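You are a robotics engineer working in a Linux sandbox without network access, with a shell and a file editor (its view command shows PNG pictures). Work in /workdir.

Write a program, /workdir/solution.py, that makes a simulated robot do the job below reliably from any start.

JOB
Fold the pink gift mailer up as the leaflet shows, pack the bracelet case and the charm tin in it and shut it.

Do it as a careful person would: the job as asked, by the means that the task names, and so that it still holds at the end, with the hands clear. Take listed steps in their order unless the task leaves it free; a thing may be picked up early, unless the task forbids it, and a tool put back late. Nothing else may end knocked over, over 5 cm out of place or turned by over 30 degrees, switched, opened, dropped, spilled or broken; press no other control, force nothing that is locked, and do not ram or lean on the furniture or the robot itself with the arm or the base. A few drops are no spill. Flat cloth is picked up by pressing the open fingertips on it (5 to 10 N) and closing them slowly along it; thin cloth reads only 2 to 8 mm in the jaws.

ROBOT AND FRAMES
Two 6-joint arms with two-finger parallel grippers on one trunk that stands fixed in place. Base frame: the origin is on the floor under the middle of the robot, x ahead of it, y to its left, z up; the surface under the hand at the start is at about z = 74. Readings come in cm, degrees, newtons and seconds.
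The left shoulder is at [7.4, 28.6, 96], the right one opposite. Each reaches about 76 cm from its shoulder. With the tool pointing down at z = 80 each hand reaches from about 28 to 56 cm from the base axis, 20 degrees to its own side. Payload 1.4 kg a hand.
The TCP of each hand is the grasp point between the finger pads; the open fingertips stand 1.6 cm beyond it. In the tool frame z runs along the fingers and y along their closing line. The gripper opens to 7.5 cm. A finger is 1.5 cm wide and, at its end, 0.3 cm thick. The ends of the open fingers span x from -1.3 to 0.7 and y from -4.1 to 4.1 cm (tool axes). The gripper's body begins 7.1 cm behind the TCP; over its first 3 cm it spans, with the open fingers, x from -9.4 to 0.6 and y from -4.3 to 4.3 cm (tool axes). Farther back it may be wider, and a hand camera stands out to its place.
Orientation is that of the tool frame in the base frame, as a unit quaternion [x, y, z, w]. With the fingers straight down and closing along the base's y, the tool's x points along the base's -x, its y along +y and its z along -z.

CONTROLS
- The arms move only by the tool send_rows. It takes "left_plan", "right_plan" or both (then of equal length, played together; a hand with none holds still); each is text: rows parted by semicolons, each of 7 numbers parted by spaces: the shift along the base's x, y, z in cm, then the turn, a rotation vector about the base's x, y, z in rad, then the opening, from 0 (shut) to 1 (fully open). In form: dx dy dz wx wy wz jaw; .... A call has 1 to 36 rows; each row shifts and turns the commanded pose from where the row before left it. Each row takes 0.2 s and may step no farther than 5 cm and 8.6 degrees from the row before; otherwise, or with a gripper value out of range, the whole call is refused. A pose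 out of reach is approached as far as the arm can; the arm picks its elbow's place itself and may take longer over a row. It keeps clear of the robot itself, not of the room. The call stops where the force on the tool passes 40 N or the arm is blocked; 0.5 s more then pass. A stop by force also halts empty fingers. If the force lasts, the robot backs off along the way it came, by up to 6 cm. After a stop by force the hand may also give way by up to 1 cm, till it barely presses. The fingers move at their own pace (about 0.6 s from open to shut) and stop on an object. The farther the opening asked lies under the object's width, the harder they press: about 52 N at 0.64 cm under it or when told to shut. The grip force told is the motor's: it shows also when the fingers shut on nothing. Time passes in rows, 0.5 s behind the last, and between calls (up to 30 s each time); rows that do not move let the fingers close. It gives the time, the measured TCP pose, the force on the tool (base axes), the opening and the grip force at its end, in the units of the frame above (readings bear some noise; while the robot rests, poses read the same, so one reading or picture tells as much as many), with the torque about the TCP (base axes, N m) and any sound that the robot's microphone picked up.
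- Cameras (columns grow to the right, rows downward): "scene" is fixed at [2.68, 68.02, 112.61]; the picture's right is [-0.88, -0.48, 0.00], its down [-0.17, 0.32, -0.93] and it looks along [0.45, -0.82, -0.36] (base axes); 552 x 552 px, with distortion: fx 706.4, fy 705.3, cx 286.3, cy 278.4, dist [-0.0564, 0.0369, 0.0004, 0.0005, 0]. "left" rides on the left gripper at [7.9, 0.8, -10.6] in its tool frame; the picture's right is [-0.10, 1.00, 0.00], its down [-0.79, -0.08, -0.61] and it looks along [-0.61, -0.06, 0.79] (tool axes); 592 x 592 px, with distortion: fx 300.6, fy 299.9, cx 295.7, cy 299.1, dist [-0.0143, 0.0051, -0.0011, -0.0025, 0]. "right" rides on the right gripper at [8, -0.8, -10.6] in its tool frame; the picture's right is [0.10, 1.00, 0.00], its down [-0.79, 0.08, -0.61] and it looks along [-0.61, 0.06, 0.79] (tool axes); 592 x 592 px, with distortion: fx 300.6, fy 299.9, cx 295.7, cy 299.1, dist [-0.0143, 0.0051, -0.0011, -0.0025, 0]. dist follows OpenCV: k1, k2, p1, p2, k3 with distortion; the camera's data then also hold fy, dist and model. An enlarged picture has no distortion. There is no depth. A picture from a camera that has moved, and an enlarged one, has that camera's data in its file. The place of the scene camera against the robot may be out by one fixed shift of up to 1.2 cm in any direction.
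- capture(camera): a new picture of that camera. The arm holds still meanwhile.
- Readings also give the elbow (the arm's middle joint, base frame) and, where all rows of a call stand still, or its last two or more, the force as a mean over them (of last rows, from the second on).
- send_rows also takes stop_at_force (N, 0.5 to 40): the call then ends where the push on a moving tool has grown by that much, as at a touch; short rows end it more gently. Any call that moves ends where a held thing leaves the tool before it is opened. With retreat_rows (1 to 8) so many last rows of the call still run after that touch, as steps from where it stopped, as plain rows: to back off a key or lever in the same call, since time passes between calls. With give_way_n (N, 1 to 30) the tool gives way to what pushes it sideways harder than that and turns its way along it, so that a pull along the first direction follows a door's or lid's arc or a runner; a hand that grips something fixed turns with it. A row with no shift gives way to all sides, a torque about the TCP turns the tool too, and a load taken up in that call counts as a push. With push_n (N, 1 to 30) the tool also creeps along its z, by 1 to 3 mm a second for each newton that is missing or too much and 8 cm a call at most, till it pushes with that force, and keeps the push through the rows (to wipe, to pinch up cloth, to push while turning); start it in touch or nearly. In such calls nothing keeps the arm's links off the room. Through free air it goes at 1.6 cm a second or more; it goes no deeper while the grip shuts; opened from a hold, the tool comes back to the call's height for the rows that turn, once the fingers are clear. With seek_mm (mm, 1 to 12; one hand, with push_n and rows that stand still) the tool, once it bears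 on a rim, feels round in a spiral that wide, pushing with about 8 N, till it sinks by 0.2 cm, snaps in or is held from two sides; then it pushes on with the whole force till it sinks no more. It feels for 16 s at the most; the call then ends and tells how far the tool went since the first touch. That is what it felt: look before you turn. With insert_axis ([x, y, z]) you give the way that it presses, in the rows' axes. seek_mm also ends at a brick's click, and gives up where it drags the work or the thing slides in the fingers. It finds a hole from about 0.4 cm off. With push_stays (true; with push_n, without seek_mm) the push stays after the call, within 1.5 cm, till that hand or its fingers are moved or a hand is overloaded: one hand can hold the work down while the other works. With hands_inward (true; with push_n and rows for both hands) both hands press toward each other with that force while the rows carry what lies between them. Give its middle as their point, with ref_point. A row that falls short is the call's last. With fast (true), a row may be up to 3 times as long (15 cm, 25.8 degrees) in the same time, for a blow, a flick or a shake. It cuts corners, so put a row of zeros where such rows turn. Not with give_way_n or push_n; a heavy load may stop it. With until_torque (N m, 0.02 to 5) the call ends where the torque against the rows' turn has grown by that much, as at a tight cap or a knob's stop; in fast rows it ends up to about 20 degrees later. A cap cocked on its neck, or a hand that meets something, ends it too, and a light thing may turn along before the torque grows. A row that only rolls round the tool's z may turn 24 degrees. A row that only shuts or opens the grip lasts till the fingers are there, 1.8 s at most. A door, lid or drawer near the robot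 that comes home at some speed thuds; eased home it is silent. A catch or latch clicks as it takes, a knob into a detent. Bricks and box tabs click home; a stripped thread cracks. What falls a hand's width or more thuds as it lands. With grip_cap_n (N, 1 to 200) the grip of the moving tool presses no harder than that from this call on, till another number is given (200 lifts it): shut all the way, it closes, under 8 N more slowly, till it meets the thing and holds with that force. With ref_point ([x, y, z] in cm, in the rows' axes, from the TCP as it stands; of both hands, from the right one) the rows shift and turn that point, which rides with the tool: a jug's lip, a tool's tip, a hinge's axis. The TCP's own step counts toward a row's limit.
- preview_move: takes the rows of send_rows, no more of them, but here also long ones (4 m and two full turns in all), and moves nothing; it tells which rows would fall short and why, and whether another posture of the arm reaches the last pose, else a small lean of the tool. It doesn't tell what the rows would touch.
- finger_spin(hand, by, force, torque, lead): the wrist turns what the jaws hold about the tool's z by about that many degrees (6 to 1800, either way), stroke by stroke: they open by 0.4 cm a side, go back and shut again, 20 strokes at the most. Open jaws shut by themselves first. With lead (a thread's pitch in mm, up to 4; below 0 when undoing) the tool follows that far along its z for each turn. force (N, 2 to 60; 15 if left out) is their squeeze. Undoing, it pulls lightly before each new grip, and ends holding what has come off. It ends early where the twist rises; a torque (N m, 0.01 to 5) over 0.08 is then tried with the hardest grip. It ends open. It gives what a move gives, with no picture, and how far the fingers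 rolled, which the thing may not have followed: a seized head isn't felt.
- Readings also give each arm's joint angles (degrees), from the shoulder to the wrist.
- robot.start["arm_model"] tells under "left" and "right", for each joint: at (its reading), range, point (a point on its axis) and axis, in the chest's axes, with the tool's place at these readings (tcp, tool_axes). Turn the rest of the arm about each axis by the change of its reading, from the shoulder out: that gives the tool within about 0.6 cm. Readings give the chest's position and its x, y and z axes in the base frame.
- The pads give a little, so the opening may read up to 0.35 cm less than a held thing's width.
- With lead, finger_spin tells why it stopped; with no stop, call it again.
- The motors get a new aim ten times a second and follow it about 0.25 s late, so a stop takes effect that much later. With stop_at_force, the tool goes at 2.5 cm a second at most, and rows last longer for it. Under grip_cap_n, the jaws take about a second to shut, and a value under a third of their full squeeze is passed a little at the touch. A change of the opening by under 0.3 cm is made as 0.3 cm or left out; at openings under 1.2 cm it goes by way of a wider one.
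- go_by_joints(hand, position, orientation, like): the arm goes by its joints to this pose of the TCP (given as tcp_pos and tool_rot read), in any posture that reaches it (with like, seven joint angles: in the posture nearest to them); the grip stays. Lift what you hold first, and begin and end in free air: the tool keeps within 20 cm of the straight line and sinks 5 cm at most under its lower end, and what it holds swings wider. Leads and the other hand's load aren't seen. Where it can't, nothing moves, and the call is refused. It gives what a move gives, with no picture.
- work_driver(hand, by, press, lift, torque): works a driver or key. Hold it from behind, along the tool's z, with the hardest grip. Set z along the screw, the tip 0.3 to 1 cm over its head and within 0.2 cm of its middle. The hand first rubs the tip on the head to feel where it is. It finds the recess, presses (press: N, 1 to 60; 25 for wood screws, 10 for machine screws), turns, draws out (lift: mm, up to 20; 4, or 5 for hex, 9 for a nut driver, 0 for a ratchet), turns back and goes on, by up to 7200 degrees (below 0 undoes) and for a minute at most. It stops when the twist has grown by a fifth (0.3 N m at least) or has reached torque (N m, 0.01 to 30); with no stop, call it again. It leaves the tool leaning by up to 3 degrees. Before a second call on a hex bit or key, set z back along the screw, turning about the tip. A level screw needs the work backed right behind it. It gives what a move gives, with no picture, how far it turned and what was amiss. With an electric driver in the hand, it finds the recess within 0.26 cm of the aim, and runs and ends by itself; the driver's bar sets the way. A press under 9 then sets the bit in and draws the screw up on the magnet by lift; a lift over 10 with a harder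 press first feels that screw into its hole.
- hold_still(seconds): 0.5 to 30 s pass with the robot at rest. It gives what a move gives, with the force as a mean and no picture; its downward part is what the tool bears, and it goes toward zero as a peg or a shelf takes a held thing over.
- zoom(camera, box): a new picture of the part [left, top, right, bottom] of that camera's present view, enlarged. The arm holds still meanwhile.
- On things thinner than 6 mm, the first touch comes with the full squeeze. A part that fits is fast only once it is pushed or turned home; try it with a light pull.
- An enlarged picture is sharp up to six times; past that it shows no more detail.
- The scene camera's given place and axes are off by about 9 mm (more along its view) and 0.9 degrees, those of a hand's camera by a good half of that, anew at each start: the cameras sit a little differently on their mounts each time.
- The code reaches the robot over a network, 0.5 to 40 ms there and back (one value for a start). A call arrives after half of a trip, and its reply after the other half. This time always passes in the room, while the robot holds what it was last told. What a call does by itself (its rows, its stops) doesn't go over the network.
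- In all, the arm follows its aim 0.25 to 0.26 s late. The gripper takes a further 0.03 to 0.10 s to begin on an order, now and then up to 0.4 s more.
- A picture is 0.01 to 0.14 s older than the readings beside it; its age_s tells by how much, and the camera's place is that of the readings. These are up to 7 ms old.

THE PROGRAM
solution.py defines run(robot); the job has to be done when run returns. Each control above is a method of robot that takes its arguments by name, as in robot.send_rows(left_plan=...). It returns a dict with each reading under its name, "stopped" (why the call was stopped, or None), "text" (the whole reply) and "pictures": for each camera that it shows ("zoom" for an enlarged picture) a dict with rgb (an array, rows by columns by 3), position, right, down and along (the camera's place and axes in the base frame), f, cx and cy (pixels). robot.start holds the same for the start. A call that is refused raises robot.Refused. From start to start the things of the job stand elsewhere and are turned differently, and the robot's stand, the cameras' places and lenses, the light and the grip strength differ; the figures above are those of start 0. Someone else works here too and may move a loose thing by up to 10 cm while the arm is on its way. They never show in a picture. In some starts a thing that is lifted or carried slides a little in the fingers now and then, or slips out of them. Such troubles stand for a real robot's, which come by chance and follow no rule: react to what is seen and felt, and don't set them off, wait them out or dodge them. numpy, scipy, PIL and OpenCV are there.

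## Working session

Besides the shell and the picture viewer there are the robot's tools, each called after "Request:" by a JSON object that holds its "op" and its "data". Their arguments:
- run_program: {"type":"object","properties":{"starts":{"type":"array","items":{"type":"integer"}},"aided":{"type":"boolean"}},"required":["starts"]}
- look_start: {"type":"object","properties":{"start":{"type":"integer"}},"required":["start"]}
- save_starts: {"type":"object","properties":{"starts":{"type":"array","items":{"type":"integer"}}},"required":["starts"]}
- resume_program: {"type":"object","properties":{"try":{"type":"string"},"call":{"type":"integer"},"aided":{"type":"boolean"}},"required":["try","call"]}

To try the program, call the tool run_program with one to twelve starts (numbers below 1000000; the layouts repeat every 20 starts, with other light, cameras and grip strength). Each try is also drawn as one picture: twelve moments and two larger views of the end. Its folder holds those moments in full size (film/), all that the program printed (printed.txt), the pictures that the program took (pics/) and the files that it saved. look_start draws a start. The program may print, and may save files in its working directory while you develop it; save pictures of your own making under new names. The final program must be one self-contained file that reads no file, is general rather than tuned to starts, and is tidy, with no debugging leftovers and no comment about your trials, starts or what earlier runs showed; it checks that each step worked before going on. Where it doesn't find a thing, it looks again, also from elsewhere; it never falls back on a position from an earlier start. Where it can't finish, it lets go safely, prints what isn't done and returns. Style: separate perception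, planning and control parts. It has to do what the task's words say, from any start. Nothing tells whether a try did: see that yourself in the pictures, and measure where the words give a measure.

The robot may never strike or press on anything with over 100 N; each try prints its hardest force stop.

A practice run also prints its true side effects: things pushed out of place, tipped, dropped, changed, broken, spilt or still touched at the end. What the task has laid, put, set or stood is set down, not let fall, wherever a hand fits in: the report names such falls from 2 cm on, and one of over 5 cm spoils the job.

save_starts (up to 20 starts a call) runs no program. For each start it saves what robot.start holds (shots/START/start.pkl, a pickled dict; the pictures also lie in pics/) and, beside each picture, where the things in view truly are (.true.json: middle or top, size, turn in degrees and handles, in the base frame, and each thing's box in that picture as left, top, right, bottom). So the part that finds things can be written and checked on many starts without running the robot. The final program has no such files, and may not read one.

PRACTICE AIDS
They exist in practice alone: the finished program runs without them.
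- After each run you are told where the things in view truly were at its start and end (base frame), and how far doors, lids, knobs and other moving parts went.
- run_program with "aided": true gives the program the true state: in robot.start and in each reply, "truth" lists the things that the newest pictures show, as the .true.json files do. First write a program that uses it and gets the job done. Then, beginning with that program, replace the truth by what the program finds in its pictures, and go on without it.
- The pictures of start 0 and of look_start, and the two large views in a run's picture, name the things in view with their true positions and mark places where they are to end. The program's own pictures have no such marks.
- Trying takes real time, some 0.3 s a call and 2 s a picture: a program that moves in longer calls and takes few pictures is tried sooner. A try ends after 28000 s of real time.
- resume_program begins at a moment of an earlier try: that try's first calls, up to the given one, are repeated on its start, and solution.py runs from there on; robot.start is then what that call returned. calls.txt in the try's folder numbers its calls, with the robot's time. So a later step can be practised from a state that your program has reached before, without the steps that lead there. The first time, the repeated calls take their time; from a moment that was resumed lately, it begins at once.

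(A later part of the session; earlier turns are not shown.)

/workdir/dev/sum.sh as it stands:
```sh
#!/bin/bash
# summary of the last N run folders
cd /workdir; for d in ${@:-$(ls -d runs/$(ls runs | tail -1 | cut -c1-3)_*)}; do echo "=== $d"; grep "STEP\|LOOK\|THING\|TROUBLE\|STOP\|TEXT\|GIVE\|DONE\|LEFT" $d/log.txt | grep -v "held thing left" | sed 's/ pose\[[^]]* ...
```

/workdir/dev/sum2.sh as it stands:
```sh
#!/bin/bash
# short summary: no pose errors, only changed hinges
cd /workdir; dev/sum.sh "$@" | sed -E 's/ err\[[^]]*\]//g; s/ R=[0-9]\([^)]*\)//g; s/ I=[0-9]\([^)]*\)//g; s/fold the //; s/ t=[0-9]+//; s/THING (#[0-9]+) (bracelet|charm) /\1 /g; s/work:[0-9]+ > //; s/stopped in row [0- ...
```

Request:
{"op": "run_program", "data": {"starts": [9,10,15,16,18,21], "aided": true}}

```text
start 9: the program ran to its end; ended at 1775 s after 1029 calls; force stops 2, the hardest at 43 N; side effects: none; picture: runs/070_start9/film.png
truly, at the start (base frame, cm): pink gift mailer middle [38.3, -3.0, 74.1], turned -162.0 degrees; bracelet case middle [35.7, -51.6, 74.9], turned -10.0 degrees; pink gift mailer inside top [38.4, -3.1, 74.3], turned -162.0 degrees; charm tin middle [46.4, 22.8, 74.8], turned -176.0 degrees; pink gift mailer right front ear middle [24.2, 3.3, 74.1], turned to -0.0 degrees (shut 90.0, open 0.0); pink gift mailer wall top middle [34.2, 10.1, 74.1], turned to -0.0 degrees (shut 90.0, open 0.0); pink gift mailer inner wall middle [33.2, 13.1, 74.1], turned to -0.0 degrees (shut 90.0, open 0.0); pink gift mailer front wall middle [35.1, 7.1, 74.1], turned to -0.0 degrees (shut 90.0, open 0.0); pink gift mailer right side middle [27.3, -6.4, 74.1], turned to -0.0 degrees (shut 90.0, open 0.0); pink gift mailer left front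 ear middle [46.2, 10.3, 74.1], turned to -0.0 degrees (shut 90.0, open 0.0); pink gift mailer left side middle [49.3, 0.5, 74.1], turned to -0.0 degrees (shut 90.0, open 0.0); pink gift mailer right back ear middle [30.5, -16.2, 74.1], turned to 0.0 degrees (shut 90.0, open 0.0); pink gift mailer back wall middle [41.5, -13.0, 74.1], turned to -0.0 degrees (shut 90.0, open 0.0); pink gift mailer right lid wing middle [34.8, -26.0, 74.1], turned to 0.0 degrees (shut 90.0, open 0.0); pink gift mailer lid flap middle [47.4, -31.6, 74.1], turned to 0.0 degrees (shut 90.0, open 0.0); pink gift mailer left back ear middle [52.4, -9.2, 74.1], turned to 0.0 degrees (shut 90.0, open 0.0)
truly, at the end (base frame, cm): pink gift mailer middle [39.2, 6.6, 74.1], turned 178.0 degrees; pink gift mailer inside top [39.2, 6.4, 74.3], turned 178.0 degrees; pink gift mailer wall top middle [39.5, 13.9, 79.9], turned to 88.9 degrees (shut 90.0, open 0.0); pink gift mailer front wall middle [39.5, 14.2, 77.0], turned to 89.5 degrees (shut 90.0, open 0.0); pink gift mailer inner wall middle [39.5, 13.5, 77.1], turned to 90.4 degrees (shut 90.0, open 0.0); pink gift mailer lid flap middle [39.4, 13.1, 76.8], turned to 85.1 degrees (shut 90.0, open 0.0); pink gift mailer left front ear middle [45.2, 13.7, 77.0], turned to 89.6 degrees (shut 90.0, open 0.0); pink gift mailer right side middle [30.5, 6.9, 77.0], turned to 89.7 degrees (shut 90.0, open 0.0); pink gift mailer right lid wing middle [31.0, 6.4, 77.3], turned to 91.2 degrees (shut 90.0, open 0.0); pink gift mailer lid middle [39.2, 5.9, 79.5], turned to 94.7 degrees (shut 90.0, open 0.0); pink gift mailer left lid wing middle [47.2, 5.8, 77.3], turned to 93.8 degrees (shut 90.0, open 0.0); pink gift mailer left side middle [47.8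, 6.2, 77.0], turned to 89.7 degrees (shut 90.0, open 0.0); folding leaflet middle [65.1, 24.0, 87.3], turned 90.0 degrees; pink gift mailer right back ear middle [33.2, -0.5, 77.0], turned to 89.5 degrees (shut 90.0, open 0.0); pink gift mailer back wall middle [38.9, -1.2, 77.0], turned to 87.9 degrees (shut 90.0, open 0.0); pink gift mailer left back ear middle [44.6, -1.0, 77.0], turned to 89.5 degrees (shut 90.0, open 0.0)
truly, parts that move: pink gift mailer right front ear turns from 90 (shut) to 0 (open) degrees: -0 at the start, -12.7 to 165.9 on the way, 89.6 at the end; pink gift mailer wall top turns from 90 (shut) to 0 (open) degrees: -0 at the start, -0 to 92.7 on the way, 88.9 at the end; pink gift mailer inner wall turns from 90 (shut) to 0 (open) degrees: -0 at the start, -0.2 to 109.8 on the way, 90.4 at the end; pink gift mailer front wall turns from 90 (shut) to 0 (open) degrees: -0 at the start, -0.1 to 90.5 on the way, 89.5 at the end; pink gift mailer right side turns from 90 (shut) to 0 (open) degrees: -0 at the start, -0 to 140.9 on the way, 89.7 at the end; pink gift mailer left front ear turns from 90 (shut) to 0 (open) degrees: -0 at the start, -14.7 to 153.4 on the way, 89.6 at the end; pink gift mailer left side turns from 90 (shut) to 0 (open) degrees: -0 at the start, -0 to 141.8 on the way, 89.7 at the end; pink gift mailer right back ear turns from 90 (shut) to 0 (open) degrees: 0 at the start, -12.7 to 167.1 on the way, 89.5 at the end
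Backing off: a move was cut short: stopped in row 7 (left hand): the force on the tool passed its limit at 40 N (the readings are from after the stop); the commanded pose is now the measured one.
Backing off: the left hand finds nothing to press on.
Backing off: a move was cut short: stopped in row 21 (left hand): the force on the tool passed its limit at 43 N (the readings are from after the stop); the commanded pose is now the measured one.

start 10: the program ran to its end; ended at 1662 s after 956 calls; force stops 0; side effects: none; picture: runs/070_start10/film.png
truly, at the start (base frame, cm): pink gift mailer middle [32.3, 10.9, 74.1], turned 173.0 degrees; bracelet case middle [34.4, -29.5, 74.9], turned -153.0 degrees; pink gift mailer inside top [32.2, 10.7, 74.3], turned 173.0 degrees; charm tin middle [32.4, 39.2, 74.8], turned 90.0 degrees; pink gift mailer back wall middle [31.1, 0.4, 74.1], turned to -0.0 degrees (shut 90.0, open 0.0); pink gift mailer lid middle [29.9, -9.5, 74.1], turned to 0.0 degrees (shut 90.0, open 0.0); pink gift mailer right lid wing middle [19.6, -8.7, 74.1], turned to 0.0 degrees (shut 90.0, open 0.0); pink gift mailer right back ear middle [19.7, 2.0, 74.1], turned to 0.0 degrees (shut 90.0, open 0.0); pink gift mailer front wall middle [33.5, 21.3, 74.1], turned to -0.0 degrees (shut 90.0, open 0.0); pink gift mailer right front ear middle [22.0, 22.4, 74.1], turned to -0.0 degrees (shut 90.0, open 0.0); pink gift mailer wall top middle [33.8, 24.5, 74.1], turned to -0.0 degrees (shut 90.0, open 0.0); pink gift mailer left lid wing middle [40.2, -11.0, 74.1], turned to 0.0 degrees (shut 90.0, open 0.0); pink gift mailer lid flap middle [28.8, -19.0, 74.1], turned to 0.0 degrees (shut 90.0, open 0.0); pink gift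 mailer right side middle [20.8, 12.2, 74.1], turned to -0.0 degrees (shut 90.0, open 0.0); pink gift mailer left back ear middle [42.5, -0.6, 74.1], turned to 0.0 degrees (shut 90.0, open 0.0); pink gift mailer inner wall middle [34.2, 27.6, 74.1], turned to -0.0 degrees (shut 90.0, open 0.0)
truly, at the end (base frame, cm): pink gift mailer middle [40.8, 7.3, 74.1], turned -177.0 degrees; pink gift mailer inside top [40.8, 7.2, 74.3], turned -177.0 degrees; pink gift mailer wall top middle [40.4, 14.7, 79.9], turned to 83.8 degrees (shut 90.0, open 0.0); pink gift mailer front wall middle [40.4, 15.0, 77.0], turned to 89.5 degrees (shut 90.0, open 0.0); pink gift mailer inner wall middle [40.5, 14.3, 77.1], turned to 95.4 degrees (shut 90.0, open 0.0); pink gift mailer lid flap middle [40.5, 13.9, 76.8], turned to 85.2 degrees (shut 90.0, open 0.0); folding leaflet middle [60.1, 39.0, 87.3], turned 90.0 degrees; pink gift mailer right side middle [32.2, 6.9, 77.0], turned to 89.8 degrees (shut 90.0, open 0.0); pink gift mailer right lid wing middle [32.8, 6.5, 77.3], turned to 95.1 degrees (shut 90.0, open 0.0); pink gift mailer lid middle [40.9, 6.7, 79.5], turned to 94.6 degrees (shut 90.0, open 0.0); pink gift mailer left lid wing middle [48.9, 7.3, 77.3], turned to 93.6 degrees (shut 90.0, open 0.0); pink gift mailer left side middle [49.5, 7.8, 77.0], turned to 89.8 degrees (shut 90.0, open 0.0); pink gift mailer right back ear middle [35.5, -0.3, 77.0], turned to 90.0 degrees (shut 90.0, open 0.0); pink gift mailer back wall middle [41.2, -0.4, 77.0], turned to 88.0 degrees (shut 90.0, open 0.0); pink gift mailer left back ear middle [46.9, 0.3, 77.0], turned to 90.1 degrees (shut 90.0, open 0.0)
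truly, parts that move: pink gift mailer back wall turns from 90 (shut) to 0 (open) degrees: -0 at the start, -2.3 to 90.5 on the way, 88 at the end; pink gift mailer lid turns from 90 (shut) to 0 (open) degrees: 0 at the start, -1.1 to 94.7 on the way, 94.6 at the end; pink gift mailer right lid wing turns from 90 (shut) to 0 (open) degrees: 0 at the start, 0 to 160.6 on the way, 95.1 at the end; pink gift mailer right back ear turns from 90 (shut) to 0 (open) degrees: 0 at the start, -16 to 166.6 on the way, 90 at the end; pink gift mailer front wall turns from 90 (shut) to 0 (open) degrees: -0 at the start, -0.2 to 90.5 on the way, 89.5 at the end; pink gift mailer right front ear turns from 90 (shut) to 0 (open) degrees: -0 at the start, -16.1 to 165.5 on the way, 89.6 at the end; pink gift mailer wall top turns from 90 (shut) to 0 (open) degrees: -0 at the start, -0.2 to 90.4 on the way, 83.8 at the end; pink gift mailer left lid wing turns from 90 (shut) to 0 (open) degrees: 0 at the start, 0 to 161.9 on the way, 93.6 at the end

start 15: the program ran to its end; ended at 1522 s after 851 calls; force stops 0; side effects: none; picture: runs/070_start15/film.png
truly, at the start (base frame, cm): pink gift mailer middle [42.7, 2.5, 74.1], turned 169.0 degrees; bracelet case middle [48.2, -43.5, 74.9], turned -16.0 degrees; pink gift mailer inside top [42.7, 2.4, 74.3], turned 169.0 degrees; charm tin middle [41.7, 36.6, 74.8], turned -91.0 degrees; pink gift mailer right front ear middle [33.4, 14.8, 74.1], turned to -0.0 degrees (shut 90.0, open 0.0); pink gift mailer right side middle [31.4, 4.8, 74.1], turned to -0.0 degrees (shut 90.0, open 0.0); pink gift mailer front wall middle [44.8, 12.9, 74.1], turned to -0.0 degrees (shut 90.0, open 0.0); pink gift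 mailer right lid wing middle [28.5, -15.9, 74.1], turned to 0.0 degrees (shut 90.0, open 0.0); pink gift mailer wall top middle [45.4, 16.0, 74.1], turned to -0.0 degrees (shut 90.0, open 0.0); pink gift mailer right back ear middle [29.4, -5.3, 74.1], turned to 0.0 degrees (shut 90.0, open 0.0); pink gift mailer inner wall middle [46.0, 19.1, 74.1], turned to -0.0 degrees (shut 90.0, open 0.0); pink gift mailer lid middle [38.7, -17.6, 74.1], turned to 0.0 degrees (shut 90.0, open 0.0); pink gift mailer back wall middle [40.7, -7.8, 74.1], turned to -0.0 degrees (shut 90.0, open 0.0); pink gift mailer lid flap middle [36.9, -27.0, 74.1], turned to 0.0 degrees (shut 90.0, open 0.0); pink gift mailer left lid wing middle [48.8, -19.9, 74.1], turned to 0.0 degrees (shut 90.0, open 0.0); pink gift mailer left front ear middle [56.0, 10.4, 74.1], turned to -0.0 degrees (shut 90.0, open 0.0)
truly, at the end (base frame, cm): pink gift mailer middle [38.5, 6.8, 74.1], turned -179.0 degrees; pink gift mailer wall top middle [38.5, 14.2, 79.9], turned to 84.7 degrees (shut 90.0, open 0.0); pink gift mailer front wall middle [38.5, 14.5, 77.0], turned to 89.5 degrees (shut 90.0, open 0.0); pink gift mailer inner wall middle [38.5, 13.8, 77.1], turned to 94.6 degrees (shut 90.0, open 0.0); pink gift mailer lid flap middle [38.5, 13.3, 76.9], turned to 85.6 degrees (shut 90.0, open 0.0); pink gift mailer left front ear middle [44.2, 14.2, 77.0], turned to 89.6 degrees (shut 90.0, open 0.0); pink gift mailer right side middle [29.9, 6.7, 77.0], turned to 89.8 degrees (shut 90.0, open 0.0); pink gift mailer right lid wing middle [30.6, 6.3, 77.4], turned to 95.5 degrees (shut 90.0, open 0.0); pink gift mailer lid middle [38.6, 6.1, 79.6], turned to 94.3 degrees (shut 90.0, open 0.0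); pink gift mailer left lid wing middle [46.5, 6.4, 77.4], turned to 95.2 degrees (shut 90.0, open 0.0); pink gift mailer left side middle [47.2, 6.9, 77.0], turned to 89.9 degrees (shut 90.0, open 0.0); pink gift mailer right back ear middle [32.9, -0.5, 77.0], turned to 91.1 degrees (shut 90.0, open 0.0); pink gift mailer back wall middle [38.6, -1.0, 77.0], turned to 88.0 degrees (shut 90.0, open 0.0); pink gift mailer left back ear middle [44.3, -0.4, 77.0], turned to 91.2 degrees (shut 90.0, open 0.0); folding leaflet middle [70.1, 34.0, 87.3], turned 90.0 degrees
truly, parts that move: pink gift mailer right front ear turns from 90 (shut) to 0 (open) degrees: -0 at the start, -16.1 to 162.8 on the way, 89.6 at the end; pink gift mailer right side turns from 90 (shut) to 0 (open) degrees: -0 at the start, -0 to 142.4 on the way, 89.8 at the end; pink gift mailer front wall turns from 90 (shut) to 0 (open) degrees: -0 at the start, -0.2 to 90.5 on the way, 89.5 at the end; pink gift mailer right lid wing turns from 90 (shut) to 0 (open) degrees: 0 at the start, 0 to 161.8 on the way, 95.5 at the end; pink gift mailer wall top turns from 90 (shut) to 0 (open) degrees: -0 at the start, -0 to 91 on the way, 84.7 at the end; pink gift mailer right back ear turns from 90 (shut) to 0 (open) degrees: 0 at the start, -16.1 to 166.6 on the way, 91.1 at the end; pink gift mailer inner wall turns from 90 (shut) to 0 (open) degrees: -0 at the start, -0.3 to 121.1 on the way, 94.6 at the end; pink gift mailer lid turns from 90 (shut) to 0 (open) degrees: 0 at the start, -0.6 to 94.3 on the way, 94.3 at the end

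start 16: the program ran to its end; ended at 1558 s after 907 calls; force stops 2, the hardest at 40 N; side effects: none; picture: runs/070_start16/film.png
truly, at the start (base frame, cm): pink gift mailer middle [39.7, 8.4, 74.1], turned -173.0 degrees; bracelet case middle [46.2, -36.7, 74.9], turned -113.0 degrees; pink gift mailer inside top [39.7, 8.3, 74.3], turned -173.0 degrees; charm tin middle [35.6, 41.0, 74.8], turned -71.0 degrees; pink gift mailer right front ear middle [27.1, 17.3, 74.1], turned to -0.0 degrees (shut 90.0, open 0.0); pink gift mailer right side middle [28.2, 7.1, 74.1], turned to -0.0 degrees (shut 90.0, open 0.0); pink gift mailer front wall middle [38.5, 18.9, 74.1], turned to -0.0 degrees (shut 90.0, open 0.0); pink gift mailer wall top middle [38.1, 22.1, 74.1], turned to -0.0 degrees (shut 90.0, open 0.0); pink gift mailer inner wall middle [37.7, 25.2, 74.1], turned to -0.0 degrees (shut 90.0, open 0.0); pink gift mailer right back ear middle [29.4, -3.1, 74.1], turned to 0.0 degrees (shut 90.0, open 0.0); pink gift mailer back wall middle [40.9, -2.0, 74.1], turned to -0.0 degrees (shut 90.0, open 0.0); pink gift mailer left front ear middle [49.9, 19.9, 74.1], turned to -0.0 degrees (shut 90.0, open 0.0); pink gift mailer left side middle [51.1, 9.7, 74.1], turned to -0.0 degrees (shut 90.0, open 0.0); pink gift mailer lid flap middle [43.1, -21.4, 74.1], turned to 0.0 degrees (shut 90.0, open 0.0); pink gift mailer left back ear middle [52.3, -0.5, 74.1], turned to 0.0 degrees (shut 90.0, open 0.0); pink gift mailer right lid wing middle [31.7, -13.5, 74.1], turned to 0.0 degrees (shut 90.0, open 0.0)
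truly, at the end (base frame, cm): pink gift mailer middle [39.0, 6.7, 74.1], turned -179.0 degrees; pink gift mailer wall top middle [38.8, 14.0, 79.9], turned to 79.4 degrees (shut 90.0, open 0.0); pink gift mailer front wall middle [38.8, 14.3, 77.0], turned to 89.6 degrees (shut 90.0, open 0.0); pink gift mailer inner wall middle [38.8, 13.6, 77.2], turned to 99.8 degrees (shut 90.0, open 0.0); pink gift mailer lid flap middle [38.8, 13.2, 76.8], turned to 85.2 degrees (shut 90.0, open 0.0); pink gift mailer right side middle [30.3, 6.5, 77.0], turned to 89.7 degrees (shut 90.0, open 0.0); pink gift mailer right lid wing middle [31.0, 6.0, 77.3], turned to 95.0 degrees (shut 90.0, open 0.0); pink gift mailer lid middle [39.0, 6.0, 79.5], turned to 94.7 degrees (shut 90.0, open 0.0); folding leaflet middle [65.1, 34.0, 87.3], turned 90.0 degrees; pink gift mailer left lid wing middle [47.0, 6.3, 77.3], turned to 95.1 degrees (shut 90.0, open 0.0); pink gift mailer left side middle [47.6, 6.8, 77.0], turned to 89.7 degrees (shut 90.0, open 0.0); pink gift mailer right back ear middle [33.4, -0.8, 77.0], turned to 89.8 degrees (shut 90.0, open 0.0); pink gift mailer back wall middle [39.1, -1.1, 77.0], turned to 88.0 degrees (shut 90.0, open 0.0); pink gift mailer left back ear middle [44.8, -0.6, 77.0], turned to 89.8 degrees (shut 90.0, open 0.0)
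truly, parts that move: pink gift mailer right front ear turns from 90 (shut) to 0 (open) degrees: -0 at the start, -4.2 to 164.3 on the way, 89.6 at the end; pink gift mailer right side turns from 90 (shut) to 0 (open) degrees: -0 at the start, -0 to 136.8 on the way, 89.7 at the end; pink gift mailer front wall turns from 90 (shut) to 0 (open) degrees: -0 at the start, -0.2 to 90.5 on the way, 89.6 at the end; pink gift mailer wall top turns from 90 (shut) to 0 (open) degrees: -0 at the start, -0 to 85 on the way, 79.4 at the end; pink gift mailer inner wall turns from 90 (shut) to 0 (open) degrees: -0 at the start, -0.4 to 122.5 on the way, 99.8 at the end; pink gift mailer right back ear turns from 90 (shut) to 0 (open) degrees: 0 at the start, -4.2 to 165.9 on the way, 89.8 at the end; pink gift mailer back wall turns from 90 (shut) to 0 (open) degrees: -0 at the start, -1.6 to 90.5 on the way, 88 at the end; pink gift mailer left front ear turns from 90 (shut) to 0 (open) degrees: -0 at the start, -5 to 154.9 on the way, 89.6 at the end
Backing off: a move was cut short: stopped in row 3 (left hand): the force on the tool passed its limit at 40 N (the readings are from after the stop); the commanded pose is now the measured one.
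Backing off: a move was cut short: stopped in row 6 (right hand): the force on the tool passed its limit at 40 N (the readings are from after the stop); the commanded pose is now the measured one.

start 18: the program ran to its end; ended at 1329 s after 722 calls; force stops 0; side effects: none; picture: runs/070_start18/film.png
truly, at the start (base frame, cm): pink gift mailer middle [40.1, 6.6, 74.1], turned -159.0 degrees; bracelet case middle [49.4, -37.7, 74.9], turned -57.0 degrees; pink gift mailer inside top [40.2, 6.4, 74.3], turned -159.0 degrees; charm tin middle [45.1, 40.9, 74.8], turned 63.0 degrees; pink gift mailer right lid wing middle [37.7, -16.6, 74.1], turned to 0.0 degrees (shut 90.0, open 0.0); pink gift mailer inner wall middle [34.2, 22.4, 74.1], turned to -0.0 degrees (shut 90.0, open 0.0); pink gift mailer lid flap middle [50.7, -21.6, 74.1], turned to 0.0 degrees (shut 90.0, open 0.0); pink gift mailer wall top middle [35.3, 19.4, 74.1], turned to -0.0 degrees (shut 90.0, open 0.0); pink gift mailer front wall middle [36.4, 16.4, 74.1], turned to -0.0 degrees (shut 90.0, open 0.0); pink gift mailer lid middle [47.3, -12.6, 74.1], turned to 0.0 degrees (shut 90.0, open 0.0); pink gift mailer right back ear middle [33.0, -7.1, 74.1], turned to 0.0 degrees (shut 90.0, open 0.0); pink gift mailer left front ear middle [47.3, 20.2, 74.1], turned to -0.0 degrees (shut 90.0, open 0.0); pink gift mailer right front ear middle [25.8, 12.2, 74.1], turned to -0.0 degrees (shut 90.0, open 0.0)
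truly, at the end (base frame, cm): pink gift mailer middle [41.3, 6.3, 74.1], turned -180.0 degrees; pink gift mailer inside top [41.3, 6.2, 74.3], turned -180.0 degrees; pink gift mailer wall top middle [41.3, 13.7, 79.9], turned to 86.0 degrees (shut 90.0, open 0.0); pink gift mailer front wall middle [41.3, 14.0, 77.0], turned to 89.5 degrees (shut 90.0, open 0.0); pink gift mailer inner wall middle [41.3, 13.3, 77.1], turned to 93.3 degrees (shut 90.0, open 0.0); pink gift mailer lid flap middle [41.3, 12.9, 76.8], turned to 85.2 degrees (shut 90.0, open 0.0); pink gift mailer right side middle [32.6, 6.3, 77.0], turned to 89.8 degrees (shut 90.0, open 0.0); pink gift mailer right lid wing middle [33.3, 5.9, 77.3], turned to 95.4 degrees (shut 90.0, open 0.0); pink gift mailer lid middle [41.3, 5.6, 79.5], turned to 94.7 degrees (shut 90.0, open 0.0); pink gift mailer left lid wing middle [49.2, 5.9, 77.3], turned to 95.9 degrees (shut 90.0, open 0.0); pink gift mailer right back ear middle [35.6, -1.0, 77.0], turned to 89.8 degrees (shut 90.0, open 0.0); pink gift mailer left side middle [49.9, 6.4, 77.0], turned to 89.8 degrees (shut 90.0, open 0.0); pink gift mailer back wall middle [41.3, -1.4, 77.0], turned to 88.0 degrees (shut 90.0, open 0.0); folding leaflet middle [70.1, 39.0, 87.3], turned 90.0 degrees; pink gift mailer left back ear middle [47.0, -1.0, 77.0], turned to 89.9 degrees (shut 90.0, open 0.0)
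truly, parts that move: pink gift mailer right lid wing turns from 90 (shut) to 0 (open) degrees: 0 at the start, 0 to 160.2 on the way, 95.4 at the end; pink gift mailer inner wall turns from 90 (shut) to 0 (open) degrees: -0 at the start, -0.9 to 121.7 on the way, 93.3 at the end; pink gift mailer lid flap turns from 90 (shut) to 0 (open) degrees: 0 at the start, 0 to 117.6 on the way, 85.2 at the end; pink gift mailer wall top turns from 90 (shut) to 0 (open) degrees: -0 at the start, -0 to 92.7 on the way, 86 at the end; pink gift mailer front wall turns from 90 (shut) to 0 (open) degrees: -0 at the start, -0.2 to 90.5 on the way, 89.5 at the end; pink gift mailer lid turns from 90 (shut) to 0 (open) degrees: 0 at the start, -0.7 to 94.7 on the way, 94.7 at the end; pink gift mailer right back ear turns from 90 (shut) to 0 (open) degrees: 0 at the start, -14.3 to 160.3 on the way, 89.8 at the end; pink gift mailer left front ear turns from 90 (shut) to 0 (open) degrees: -0 at the start, -5.7 to 151 on the way, 89.6 at the end

start 21: the program ran to its end; ended at 1517 s after 828 calls; force stops 1, the hardest at 40 N; side effects: none; picture: runs/070_start21/film.png
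truly, at the start (base frame, cm): pink gift mailer middle [43.4, 15.3, 74.1], turned -151.0 degrees; bracelet case middle [40.1, -24.5, 74.9], turned -21.0 degrees; pink gift mailer inside top [43.5, 15.1, 74.3], turned -151.0 degrees; charm tin middle [55.4, 52.8, 74.8], turned -21.0 degrees; pink gift mailer wall top middle [36.7, 27.2, 74.1], turned to -0.0 degrees (shut 90.0, open 0.0); pink gift mailer inner wall middle [35.2, 30.0, 74.1], turned to -0.0 degrees (shut 90.0, open 0.0); pink gift mailer right front ear middle [28.4, 18.6, 74.1], turned to -0.0 degrees (shut 90.0, open 0.0); pink gift mailer front wall middle [38.3, 24.5, 74.1], turned to -0.0 degrees (shut 90.0, open 0.0); pink gift mailer right side middle [33.4, 9.7, 74.1], turned to -0.0 degrees (shut 90.0, open 0.0); pink gift mailer left front ear middle [48.4, 29.8, 74.1], turned to -0.0 degrees (shut 90.0, open 0.0); pink gift mailer left side middle [53.5, 20.9, 74.1], turned to -0.0 degrees (shut 90.0, open 0.0); pink gift mailer right back ear middle [38.4, 0.7, 74.1], turned to 0.0 degrees (shut 90.0, open 0.0); pink gift mailer back wall middle [48.6, 6.1, 74.1], turned to -0.0 degrees (shut 90.0, open 0.0); pink gift mailer right lid wing middle [44.5, -8.0, 74.1], turned to 0.0 degrees (shut 90.0, open 0.0); pink gift mailer left back ear middle [58.5, 11.9, 74.1], turned to 0.0 degrees (shut 90.0, open 0.0); pink gift mailer lid middle [53.4, -2.6, 74.1], turned to 0.0 degrees (shut 90.0, open 0.0)
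truly, at the end (base frame, cm): pink gift mailer middle [38.0, 5.1, 74.1], turned 179.0 degrees; pink gift mailer inside top [38.0, 5.0, 74.3], turned 179.0 degrees; pink gift mailer wall top middle [38.1, 12.5, 79.9], turned to 82.4 degrees (shut 90.0, open 0.0); pink gift mailer front wall middle [38.1, 12.8, 77.0], turned to 89.6 degrees (shut 90.0, open 0.0); pink gift mailer inner wall middle [38.1, 12.1, 77.1], turned to 96.9 degrees (shut 90.0, open 0.0); pink gift mailer lid flap middle [38.1, 11.6, 76.8], turned to 85.3 degrees (shut 90.0, open 0.0); pink gift mailer right side middle [29.3, 5.2, 77.0], turned to 89.8 degrees (shut 90.0, open 0.0); pink gift mailer right lid wing middle [29.8, 4.8, 77.3], turned to 91.0 degrees (shut 90.0, open 0.0); pink gift mailer lid middle [38.0, 4.4, 79.5], turned to 94.6 degrees (shut 90.0, open 0.0); pink gift mailer left lid wing middle [46.1, 4.6, 77.3], turned to 92.6 degrees (shut 90.0, open 0.0); pink gift mailer left side middle [46.7, 5.0, 77.0], turned to 89.7 degrees (shut 90.0, open 0.0); pink gift mailer right back ear middle [32.2, -2.1, 77.0], turned to 90.9 degrees (shut 90.0, open 0.0); pink gift mailer back wall middle [37.9, -2.6, 77.0], turned to 88.1 degrees (shut 90.0, open 0.0); pink gift mailer left back ear middle [43.6, -2.3, 77.0], turned to 89.5 degrees (shut 90.0, open 0.0)
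truly, parts that move: pink gift mailer wall top turns from 90 (shut) to 0 (open) degrees: -0 at the start, -0 to 86 on the way, 82.4 at the end; pink gift mailer inner wall turns from 90 (shut) to 0 (open) degrees: -0 at the start, -0.6 to 122.5 on the way, 96.9 at the end; pink gift mailer right front ear turns from 90 (shut) to 0 (open) degrees: -0 at the start, -12.6 to 164.8 on the way, 89.6 at the end; pink gift mailer front wall turns from 90 (shut) to 0 (open) degrees: -0 at the start, -0.2 to 90.5 on the way, 89.6 at the end; pink gift mailer right side turns from 90 (shut) to 0 (open) degrees: -0 at the start, -0 to 140.7 on the way, 89.8 at the end; pink gift mailer left front ear turns from 90 (shut) to 0 (open) degrees: -0 at the start, -5 to 165.8 on the way, 89.6 at the end; pink gift mailer left side turns from 90 (shut) to 0 (open) degrees: -0 at the start, -0 to 137.2 on the way, 89.7 at the end; pink gift mailer right back ear turns from 90 (shut) to 0 (open) degrees: 0 at the start, -12.5 to 166.9 on the way, 90.9 at the end
Backing off: a move was cut short: stopped in row 3 (left hand): the force on the tool passed its limit at 40 N (the readings are from after the stop); the commanded pose is now the measured one.
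Could not fold the far back ear: the bracelet case is out of reach.
Could not pack the charm tin: a move was cut short: left hand out of reach, approached as far as the arm can.
```

```bash
cd /workdir; W=300 dev/sum2.sh | sed -E 's/ [RI]=[0-9]+\([^)]*\)//g' | grep -E "==|TROUBLE|STOP|GIVE|DONE|FAILED|NOT SEEN|SHOWS" | cut -c1-260
```

```text
=== runs/070_start10
#887 shut the lid [40.2 7.2 2. ] |#903 B=0(+10.6?) L=-1 Fl=68 |#937 SHOWS False B=88 L=92 Fl=88 fW=94 nW=95 |#937 B=88 L=92(-4.2) Fl=88(+2.2) fW=94(+6.3) nW=95
#937 press the lid home [40.7 8. 3. ] |#955 SHOWS True B=88 L=95 Fl=85 fW=94 nW=95 |DONE #955 t=1658 |LEFT None
=== runs/070_start15
#0 find the blank [40. 0. 0.] |#21 case NOT SEEN |#21 tin [42.2 36.2] -89
#660 pack the bracelet case [40.2 6.4 0. ] |#694 fBE=95 nBE=93(+3.7) |#713 case NOT SEEN |#731 case [48.7 -43.6] 0 |#733 case [48.6 -43.7] -0 |#736 case [48.6 -43.7] 1 |#753 |#755 case [41.1 5.8] 1
#784 shut the lid [38.3 6. -0.3] |#800 B=0(+11.4?) L=-1 Fl=66 |#832 SHOWS True B=88 L=91 Fl=88 fW=95 nW=96
#832 press the lid home [38.8 6.6 0.6] |#850 SHOWS True B=88 L=94 Fl=86 fW=95 nW=96 |DONE #850 t=1518 |LEFT None
=== runs/070_start16
#127 far side [34.7 5.8 -1.3] | STOP 144 (left hand):  40 N [1.2, -2.6, 5.1] [0.7, -0.9, -0.6] |TROUBLE #144 stopped in row 3 (left hand): the force on the tool passed its limit at 40 N (the readin guarded:155 > checked:166 > fold_side:88 > lift_edge:318 > pre
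#423 roll the front wall and lock its tabs [36.1 5.9 -0.4] | TEXT 470 heard: click, click | STOP 474 (right hand):  40 N (the reading [-0.5, -4.9, 5.1] [0.5, 3.6, 0.1] |TROUBLE #474 stopped in row 6 (right hand): the force on the tool passed its limit at 40 N 
#838 shut the lid [39.1 6.4 0.3] |#854 B=0(+13.5?) L=-0 Fl=66 |#887 SHOWS True B=88 L=90 Fl=90 fW=95 nW=95
#887 press the lid home [39.5 6.6 1. ] |#906 SHOWS True B=88 L=95 Fl=85 fW=95 nW=95 |DONE #906 t=1554 |LEFT None
=== runs/070_start18
#652 shut the lid [41.3 6.2 -1.7] |#668 B=-0(+11.7?) L=-1 Fl=66 |#701 SHOWS True B=88 L=91 Fl=89 fW=96 nW=96
#701 press the lid home [41.9 6.4 -0.2] |#721 SHOWS True B=88 L=95 Fl=85 fW=96 nW=95 |DONE #721 t=1325 |LEFT None
=== runs/070_start21
#143 far side [40.9 11.2 -1.2] | STOP 159 (left hand):  40 N [0.4, -0.8, 4.4] [0.1, -1.0, 0.9] |TROUBLE #159 stopped in row 3 (left hand): the force on the tool passed its limit at 40 N (the readin guarded:155 > checked:166 > fold_side:88 > lift_edge:318 > pre
#669 far back ear [38.3 6.3 -0.9] |#671 case [41.2 6.1] 1 |TROUBLE #671 the bracelet case is out of reach <lambda>:207 > fold_ear:99 > bring_ear:50 > bring_mailer:34 > clear_way:110 > slide_thing:81
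#699 pack the charm tin [38.3 6. -0.9] | TEXT 701 hand out of reach, approached as far as the arm can: row 24 (row 24: the arm can't take that pose from this posture; short by 1.0 cm and 2.0 degrees) |TROUBLE #701 hand out of reach, approached as far as the ar
#760 shut the lid [38.3 6.2 -1. ] |#776 B=0(+11.7?) L=-1 Fl=67 |#809 SHOWS True B=88 L=92 Fl=88 fW=93 nW=91
#809 press the lid home [38.7 6.1 0. ] |#827 SHOWS True B=88 L=95 Fl=85 fW=93 nW=91 |DONE #827 t=1513 |LEFT None
=== runs/070_start9
#196 near side [31.3 6.2 1.6] |#198 tin [46.1 25.6] -4 |#214 tin [46. 34.3] -4 | | STOP 268 (left hand):  40 N [1.1, -3.8, 8.3] [-0.8, 0.7, -0.3] |TROUBLE #268 stopped in row 7 (left hand): the force on the tool passed its limit at 40 N (the readin guarded:155
#450 roll the front wall and lock its tabs [36.1 5.8 -0.4] |TROUBLE #543 the hand finds nothing to press on guarded:155 > fold_front:122 > press_tabs:459 > bear_down:267 > feel_down:263 |#551 SHOWS False F=33 R=53 I=56 fS=84 fFE=85 nS=84 nFE=87 |#551 F=33 R=53
#556 near front ear [36.6 0.5 -1.6] |#592 fFE=84(+3.9) fBE=92 nFE=86(-63.0) nBE=94(+3.0) | STOP 599 (left hand):  43 N (the reading [2.7, -1.0, 0.3] [-0.3, -4.8, 2.3] |TROUBLE #599 stopped in row 21 (left hand): the force on the tool passed its limit at 43 N (
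#960 shut the lid [38.8 6.8 -2.5] |#976 B=-0(+12.9?) L=-1(-2.8?) Fl=66 |#1010 SHOWS True B=88 L=92 Fl=88 fW=94 nW=91
#1010 press the lid home [39.2 6.8 -2.4] |#1028 SHOWS True B=88 L=95 Fl=85 fW=94 nW=91 |DONE #1028 t=1771 |LEFT None
```

```bash
cd /workdir; awk '/^STEP #450/,/^STEP #556/' runs/070_start9/log.txt | grep -v "slide_mailer\|come_over\|park\|rise\|picture_from" | cut -c1-175 | head -90
```

```text
STEP #450 roll the front wall and lock its tabs  t=797 [36.1  5.8 -0.4]
  #453 roll_front:408  r[-9.6 -2.3 1.7] lag[-0.3 -0.5 0.1] F[-0. -0. 2.] w4.00 g0 | 
  #454 roll_front:409  r[-8.7 -2. 1.3] lag[-0.1 -0.2 0. ] F[-2. -2. 2.] w0.20 g52 box 36.3 5.9 74.2 y-1 t0 | nS=90
  #455 roll_front:410  r[-9. -2.3 0.9] lag[-0.3 -0.5 -0.4] F[0. 1. 22.] w0.20 g52 | 
  #456 roll_front:412  l[-0.2 21.4 2.2] lag[-0.2 -0.1 0.2] F[-1. -0. 2.] | 
  #457 roll_front:413  l[-0.3 18.8 0.9] lag[-0.3 0.8 -0.7] F[3. 9. -2.] box 36.3 5.8 74.1 y-2 t0 | R=2 I=15
  #458 roll_front:414  l[-0.3 8.9 9.2] lag[-0.3 0.3 -0.4] F[5. 4. -2.] w2.99 g0 | F=75 R=7 I=19 fFE=87 nFE=89
  #459 roll_front:416  l[-0.3 6.2 9.1] lag[-0.3 0. -0.4] F[5. 5. -2.] w3.25 g0 | F=90 R=9 I=21 fS=84 fFE=91 nFE=90
  #460 roll_front:416  l[-0.3 4.8 8.8] lag[-0.3 -0.1 0.2] F[-4. 4. 6.] w4.93 g1 | R=18 I=30
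  #461 roll_front:416  l[-0.2 4.1 7.5] lag[-0.2 -0.2 0.1] F[-6. 1. 6.] w5.68 g1 | R=37 I=33 fFE=93
  #462 roll_front:421  l[-0.1 4.2 6.4] lag[-0.1 -0.1 -0.1] F[-3. -0. 3.] w5.16 g2 | F=88 R=56 I=34 fFE=91
  #463 roll_front:421  l[-0.1 4.1 5.5] lag[-0.1 -0.2 -0. ] F[3. -1. 3.] w4.87 g2 | F=89 R=62 I=41 fS=85 fFE=95
  #464 roll_front:421  l[-0.2 4.5 4.2] lag[-0.2 0.2 0. ] F[-5. 0. 5.] w4.87 g1 | R=78 I=44 fS=88 fFE=92
  #465 roll_front:421  l[-0.1 4.8 3.3] lag[-0.1 0.1 0.2] F[-5. 0. 6.] w4.00 g1 | F=88 R=90 I=48 fS=89 fFE=90
  #466 roll_front:421  l[-0.1 5.6 2.8] lag[-0.1 -0. 0.1] F[-4. -1. 2.] w2.96 g2 | R=91 I=61
  #467 roll_front:421  l[-0.1 6. 2.6] lag[-0.1 -0.3 0.2] F[-5. -1. 1.] w2.35 g3 | F=89 R=93 I=65
  #468 roll_front:422  l[-0.1 7. 2.6] lag[-0.1 -0.3 0.3] F[-1. 1. 4.] w1.94 g9 | I=69
  #469 roll_front:423  l[-0.1 7. 2.5] lag[-0.1 -0.3 0.7] F[0. 2. 12.] w1.91 g18 | R=92 I=71
  #470 roll_front:424  r[-9.1 -2.1 1. ] lag[-0.4 -0.3 -0.3] F[-1. 1. -3.] w3.02 g0 | 
  #471 roll_front:425  r[-8.5 -1.3 8.9] lag[0.2 0.5 -0.1] F[-0. 1. -4.] w3.02 g0 | 
  #472 work_wall_down:434  r[-5.8 1.7 10.6] lag[-0.3 -0.2 -0.4] F[3. 3. -0.] | R=90 I=73
  #473 work_wall_down:435  r[-5.9 7.8 8. ] lag[-0.4 -0.1 0. ] F[-0. -4. 2.] | 
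  #474 work_wall_down:436  r[-5.7 7.9 6.5] lag[-0.2 -0. -0. ] F[0. -0. 2.] | 
  #475 work_wall_down:438  r[-5.7 7.5 5.6] lag[-0.2 -0.4 -0.6] F[-2. -5. 20.] | 
  #476 work_wall_down:439  l[-0.1 7. 2.5] lag[-0.1 -0.3 0.5] F[-4. 4. 9.] w1.83 g30 | I=74
  #477 work_wall_down:442  l[-0.1 7. 2.5] lag[-0.1 -0.3 0.5] F[-4. 3. 8.] w1.88 g12 | 
  #478 work_wall_down:443  l[-0.1 7.1 2.1] lag[-0.1 -0.2 0.5] F[1. 0. 26.] w1.94 g12 | 
  #479 work_wall_down:438  r[-5.8 7.2 5.1] lag[-0.3 -0.7 -1.1] F[-2. -3. 22.] | 
  #480 work_wall_down:439  l[-0.1 7. 2.3] lag[-0.1 -0.3 0.3] F[4. 1. 3.] w1.83 g30 | R=87 I=78
  #481 work_wall_down:442  l[-0.1 7. 2.3] lag[-0.1 -0.3 0.3] F[-5. 4. 2.] w1.86 g12 | 
  #482 work_wall_down:443  l[-0.2 7.1 2. ] lag[-0.2 -0.2 0.4] F[2. 0. 24.] w1.88 g13 | 
  #483 work_wall_down:438  r[-5.8 7. 4.7] lag[-0.3 -0.9 -1.5] F[1. 2. 24.] | 
  #484 work_wall_down:439  l[-0.1 7. 2.3] lag[-0.1 -0.3 0.3] F[5. 1. 2.] w1.77 g31 | R=84 I=82 nS=89
  #485 work_wall_down:442  l[-0.1 7. 2.3] lag[-0.1 -0.3 0.3] F[-1. 2. 1.] w1.80 g12 | 
  #486 work_wall_down:443  l[-0.1 7.1 2. ] lag[-0.1 -0.2 0.4] F[3. -0. 23.] w1.83 g13 | 
  #487 work_wall_down:438  r[-5.7 7. 4.7] lag[-0.2 -0.9 -1.5] F[0. 1. 25.] | 
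  #488 work_wall_down:439  l[-0.1 7.1 2.2] lag[-0.1 -0.2 0.2] F[1. 2. 1.] w1.71 g28 | R=81 I=86
  #489 work_wall_down:442  l[-0.1 7.1 2.2] lag[-0.1 -0.2 0.2] F[4. 0. 2.] w1.71 g16 | 
  #490 work_wall_down:443  l[-0.2 7.1 1.9] lag[-0.2 -0.2 0.3] F[2. 2. 23.] w1.71 g16 | 
  #491 work_wall_down:438  r[-5.7 6.9 4.6] lag[-0.2 -1. -1.6] F[-5. -4. 29.] | 
  #492 work_wall_down:439  l[-0.1 7.1 2.1] lag[-0.1 -0.2 0.1] F[0. 3. 3.] w1.59 g21 | R=78 I=91
  #493 work_wall_down:442  l[-0.1 7.1 2.2] lag[-0.1 -0.2 0.2] F[4. -0. 2.] w1.62 g12 | 
  #494 work_wall_down:443  l[-0.1 7.2 1.7] lag[-0.1 -0.1 0.1] F[0. 1. 22.] w1.71 g11 | 
  #495 work_wall_down:438  r[-5.7 6.9 4.5] lag[-0.2 -1. -1.7] F[-3. 0. 27.] | 
  #496 work_wall_down:439  l[-0.1 7.1 1.9] lag[-0.1 -0.2 -0.1] F[5. -1. -0.] w1.62 g25 | R=77 I=93
  #497 work_wall_down:442  l[-0.1 7.1 1.9] lag[-0.1 -0.2 -0.1] F[5. -1. 0.] w1.65 g11 | 
  #498 work_wall_down:443  l[-0.1 7.2 1.6] lag[-0.1 -0.1 0. ] F[-3. 3. 17.] w1.65 g12 | 
  #499 work_wall_down:444  r[-5.2 0. 10.8] lag[0.3 0.1 -0.2] F[4. 3. -3.] box 36.2 5.5 74.1 y-1 t0 | R=76 I=94
  #502 work_wall_down:446  l[0.1 7.3 0.9] lag[0.1 -0. -0.7] F[-1. 0. 5.] w2.52 g0 box 36.4 6.3 74.1 y-2 t0 | R=77 I=86
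  #503 let_go:135  l[0.4 7.4 0.8] lag[0.4 0.1 -0.8] F[-1. 1. 1.] box 36.5 5.8 74.1 y-1 t0 | F=55 R=53 I=56 fS=85 fFE=85 nS=84 nFE=87
  #506 press_tabs:458  l[-0.2 7.5 7.7] lag[-0.2 -0.1 0.3] F[-0. 0. 3.] | 
  #507 press_tabs:459  l[-0.1 7.5 7.2] lag[-0.1 -0.1 0.3] F[-1. -1. 3.] | 
  #508 press_tabs:459  l[-0.1 7.5 6.9] lag[-0.1 -0.1 0.3] F[-0. 0. 3.] | 
  #509 press_tabs:459  l[-0.2 7.6 6.6] lag[-0.2 -0. 0.2] F[0. 0. 3.] | F=49 R=55 I=58
  #510 press_tabs:459  l[-0.1 7.7 6.5] lag[-0.1 0.1 0.5] F[-0. 1. 7.] | F=47 nFE=84
  #511 press_tabs:459  l[-0.1 8. 6.4] lag[-0.1 0.4 0.7] F[-0. -1. 9.] | F=45 I=60 nS=85 nFE=82
  #512 press_tabs:459  l[-0.3 7.3 5.7] lag[-0.3 -0.3 -0.9] F[-4. 4. 17.] | F=46 R=58 I=64 fS=90 fFE=90 nS=91 nFE=88
  #513 press_tabs:459  l[-0.3 7.3 5.7] lag[-0.3 -0.3 -0.5] F[1. 1. 25.] | 
  #514 press_tabs:459  l[-0.3 7.3 5.7] lag[-0.3 -0.3 -0.5] F[-1. 2. 25.] | 
  #515 press_tabs:459  l[-0.3 7.3 5.6] lag[-0.3 -0.3 -0.4] F[-0. 1. 27.] | 
  #517 press_tabs:462  l[-0. 7.3 7.1] lag[-0. -0.3 -0.3] F[0. -0. -2.] box 36.7 5.1 74.1 y-2 t0 | R=53 I=56 fS=85 fFE=85 nS=84 nFE=87
  #518 press_tabs:458  l[-0.2 7.8 7.2] lag[-0.2 -0.3 -0.2] F[4. -4. -2.] | 
  #519 press_tabs:459  l[-0.3 7.9 7. ] lag[-0.3 -0.2 0.1] F[3. -3. -1.] | 
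  #520 press_tabs:459  l[-0.2 7.9 6.9] lag[-0.2 -0.2 0.2] F[1. -0. 2.] | 
  #521 press_tabs:459  l[-0.2 7.9 6.6] lag[-0.2 -0.2 0.3] F[-1. 0. 4.] | R=54 I=57
  #522 press_tabs:459  l[-0.2 8. 6.4] lag[-0.2 -0.1 0.3] F[-1. 1. 5.] | F=44 R=56 I=59 nFE=86
  #523 press_tabs:459  l[-0.2 8.2 6.2] lag[-0.2 0.1 0.5] F[-0. 0. 6.] | F=42 nFE=82
  #524 press_tabs:459  l[-0.2 8.5 6.2] lag[-0.2 0.4 0.7] F[-0. -0. 10.] box 36.7 5.1 74.2 y-2 t1 | F=40 nS=85 nFE=80
  #525 press_tabs:459  l[-0.3 8.3 5.9] lag[-0.3 0.2 -0.5] F[2. -0. 21.] box 36.7 5.1 74.4 y-2 t2 | R=58 B=-2
  #526 press_tabs:459  l[-0.3 8.3 5.8] lag[-0.3 0.2 -0.3] F[1. 1. 24.] | F=38
  #527 press_tabs:459  l[-0.3 8.5 5.7] lag[-0.3 0.4 -0.3] F[1. 4. 25.] box 36.7 5.1 74.5 y-2 t3 | R=59 nS=86
  #528 press_tabs:459  l[-0.3 8.7 5.7] lag[-0.3 0.6 -0.2] F[1. 2. 24.] box 36.7 5.1 74.8 y-2 t5 | nFE=82
  #529 press_tabs:459  l[-0.3 9. 5.6] lag[-0.3 0.9 -0.2] F[2. 5. 24.] box 36.7 5.1 75.2 y-2 t8 | F=37
  #530 press_tabs:459  l[-0.4 6. 3.6] lag[-0.4 -2.1 -2. ] F[1. 1. 4.] box 36.6 0.8 74.2 y-1 t0 | F=19 R=71 I=73 B=-0 fS=87 fFE=90 nFE=90 nBE=94
  #532 press_tabs:462  l[0. 7.7 7.2] lag[0. -0.4 -0.2] F[0. 0. -3.] box 36.7 0.8 74.2 y-2 t0 | F=32 R=53 I=56 fS=84 fFE=85 nS=84 nFE=87
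  #533 press_tabs:458  l[0.2 7. 7.6] lag[0.2 -0.2 0.2] F[-5. 4. 1.] | 
  #534 press_tabs:459  l[0. 7.1 7.3] lag[0. -0.1 0.3] F[0. 1. 2.] | 
  #535 press_tabs:459  l[-0. 7.1 6.9] lag[-0. -0.1 0.3] F[1. -0. 3.] | 
  #536 press_tabs:459  l[-0.1 7. 6.6] lag[-0.1 -0.2 0.3] F[0. 1. 2.] | 
  #537 press_tabs:459  l[-0. 7. 6.3] lag[-0. -0.2 0.2] F[-1. 1. 3.] | 
  #538 press_tabs:459  l[-0.1 7.1 6. ] lag[-0.1 -0.1 0.3] F[1. -0. 2.] | 
  #539 press_tabs:459  l[-0.1 7. 5.6] lag[-0.1 -0.2 0.2] F[-1. 1. 3.] | 
  #540 press_tabs:459  l[-0.1 7. 5.4] lag[-0.1 -0.2 0.3] F[0. 1. 3.] | 
  #541 press_tabs:459  l[-0.2 7.1 5.1] lag[-0.2 -0.1 0.2] F[-0. 2. 3.] | 
  #542 press_tabs:459  l[-0.1 7.2 4.8] lag[-0.1 0. 0.3] F[-0. 1. 3.] box 36.7 0.6 74.2 y-2 t0 | 
  #543 press_tabs:459  l[-0.1 7.3 4.6] lag[-0.1 0.1 0.4] F[-1. 1. 4.] box 36.7 0.4 74.2 y-2 t0 | 
TROUBLE #543 the left hand finds nothing to press on guarded:155 > fold_front:122 > press_tabs:459 > bear_down:267 > feel_down:263
  #544 back_off:146  l[-0.1 7.3 4.6] lag[-0.1 0.1 0.4] F[-0. 1. 3.] | 
  #545 back_off:147  l[0.3 6.2 7.9] lag[0.3 -0.3 -0.3] F[-1. 0. -4.] | 
LOOK #551 SHOWS False F=33 R=53 I=56 fS=84 fFE=85 nS=84 nFE=87
```

```bash
cd /workdir; awk '/^LOOK #551 SHOWS/,/^STEP.*wing/' runs/070_start9/log.txt | grep -E "LOOK|STEP|STOP|TROUBLE|TEXT|sweep_ear|roll_front:4(1[6-9]|2)" | cut -c1-215 | head -70
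```

```text
LOOK #551 SHOWS False F=33 R=53 I=56 fS=84 fFE=85 nS=84 nFE=87
LOOK #551 left ok pose[36.8  0.2 -0.9] err[ 0.1 -0.2  1.1] F=33(+1.8) R=53(-0.8) I=56(-13.5) fFE=85(-0.4) fBE=92(+4.4) nFE=87(-30.2) nBE=94(+4.1)
LOOK #556 right ok pose[36.6  0.5 -1.6] err[-0.1  0.1  0.4] F=33(+3.2) R=53(+4.8) I=56(-7.7) fBE=92(+0.6) nFE=87(-31.6) nBE=94(+1.1)
STEP #556 fold the near front ear  t=957 [36.6  0.5 -1.6]
LOOK #592 left ok pose[38.1  6.6  0.6] err[-0.5  0.3  0.6] R=52(+5.8) I=55(-5.9) fFE=84(+3.9) fBE=92(+0.3) nFE=86(-63.0) nBE=94(+3.0)
  #598 sweep_ear:378  l[-10.8 12.6 2.6] lag[-0.4 0.1 0.1] F[0. 0. 3.] | 
  STOP 599 stopped in row 21 (left hand): the force on the tool passed its limit at 43 N (the reading [2.7, -1.0, 0.3] [-0.3, -4.8, 2.3]
  #599 sweep_ear:379  l[-6.4 6.9 2.3] lag[-0. -0. -0.] F[3. -1. 0.] w0.29 g15 box 40.8 4.4 74.2 y-4 t0 | F=44 R=54 fBE=92 nS=82 nFE=135
TROUBLE #599 a move was cut short: stopped in row 21 (left hand): the force on the tool passed its limit at 43 N (the readi guarded:155 > checked:166 > fold_ear:108 > sweep_ear:379 > move:201 > play:194
LOOK #613 left ok pose[40.8  4.7 -3.8] err[-0.1  0.1  0.2] F=43(-4.0) R=42(+14.2) I=45(+3.2) fFE=84(+4.3) nS=82(-1.1) nFE=87(+0.2) nBE=94(+5.7)
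STEP #613 roll the front wall and lock its tabs  t=1044 [40.8  4.7 -3.8]
  #619 roll_front:418  l[-0.4 16.3 2.3] lag[-0.4 0.3 -0.1] F[-2. 0. 2.] | 
  #620 roll_front:419  l[-0.3 8.8 2.2] lag[-0.3 0.6 -0.4] F[2. 5. -2.] | F=65 R=51 I=53 fS=83 nFE=88
  #621 roll_front:421  l[-0.2 4.6 6. ] lag[-0.2 0.3 -0.5] F[0. -0. 1.] w5.19 g1 | F=75 R=49 I=61 fS=85 fFE=88
  #622 roll_front:421  l[-0.1 4.6 5.1] lag[-0.1 0.3 -0.5] F[-0. -0. 0.] w4.90 g1 | F=77 R=54 I=67 fS=90 fFE=89
  #623 roll_front:421  l[-0.2 4.3 4.6] lag[-0.2 0. 0.4] F[-4. 1. 8.] w4.64 g2 | F=79 R=46 I=78 fFE=90 nFE=89
  #624 roll_front:421  l[-0.1 4.6 3.3] lag[-0.1 -0.1 0.2] F[-6. -2. 4.] w4.03 g2 | F=85 R=51 I=89
  #625 roll_front:421  l[-0.1 5.7 2.7] lag[-0.1 0.1 0. ] F[-7. -0. 1.] w2.99 g2 | F=88 R=66 I=92
  #626 roll_front:421  l[-0. 6.4 2.4] lag[-0. 0.2 -0. ] F[-6. -1. 0.] w2.38 g2 | R=76 I=94
  #627 roll_front:422  l[-0. 7.1 2.5] lag[-0. -0.2 0.2] F[-7. 3. 1.] w1.51 g11 box 41.2 4.8 74.1 y-5 t0 | I=93 fS=88
  #628 roll_front:423  l[-0. 7.1 2.4] lag[-0. -0.2 0.6] F[-6. 3. 8.] w1.45 g17 | F=90 R=74 I=96
  #629 roll_front:424  r[-9. -1.9 1.1] lag[-0.4 -0.1 -0.2] F[0. 1. -3.] w3.02 g0 | R=72 I=100 nS=88
  #630 roll_front:425  r[-8.4 -1.3 8.9] lag[0.3 0.5 -0.1] F[-0. 1. -3.] w3.02 g0 | 
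  TEXT 636 heard: click, click
LOOK #664 right ok pose[40.9  5.1 -4.3] err[-0.3  0.4  0.7] R=92(-6.8) I=87(+6.6) fBE=92(+0.7) nBE=94(-1.1)
STEP #664 fold the far wing  t=1136 [40.9  5.1 -4.3]
```

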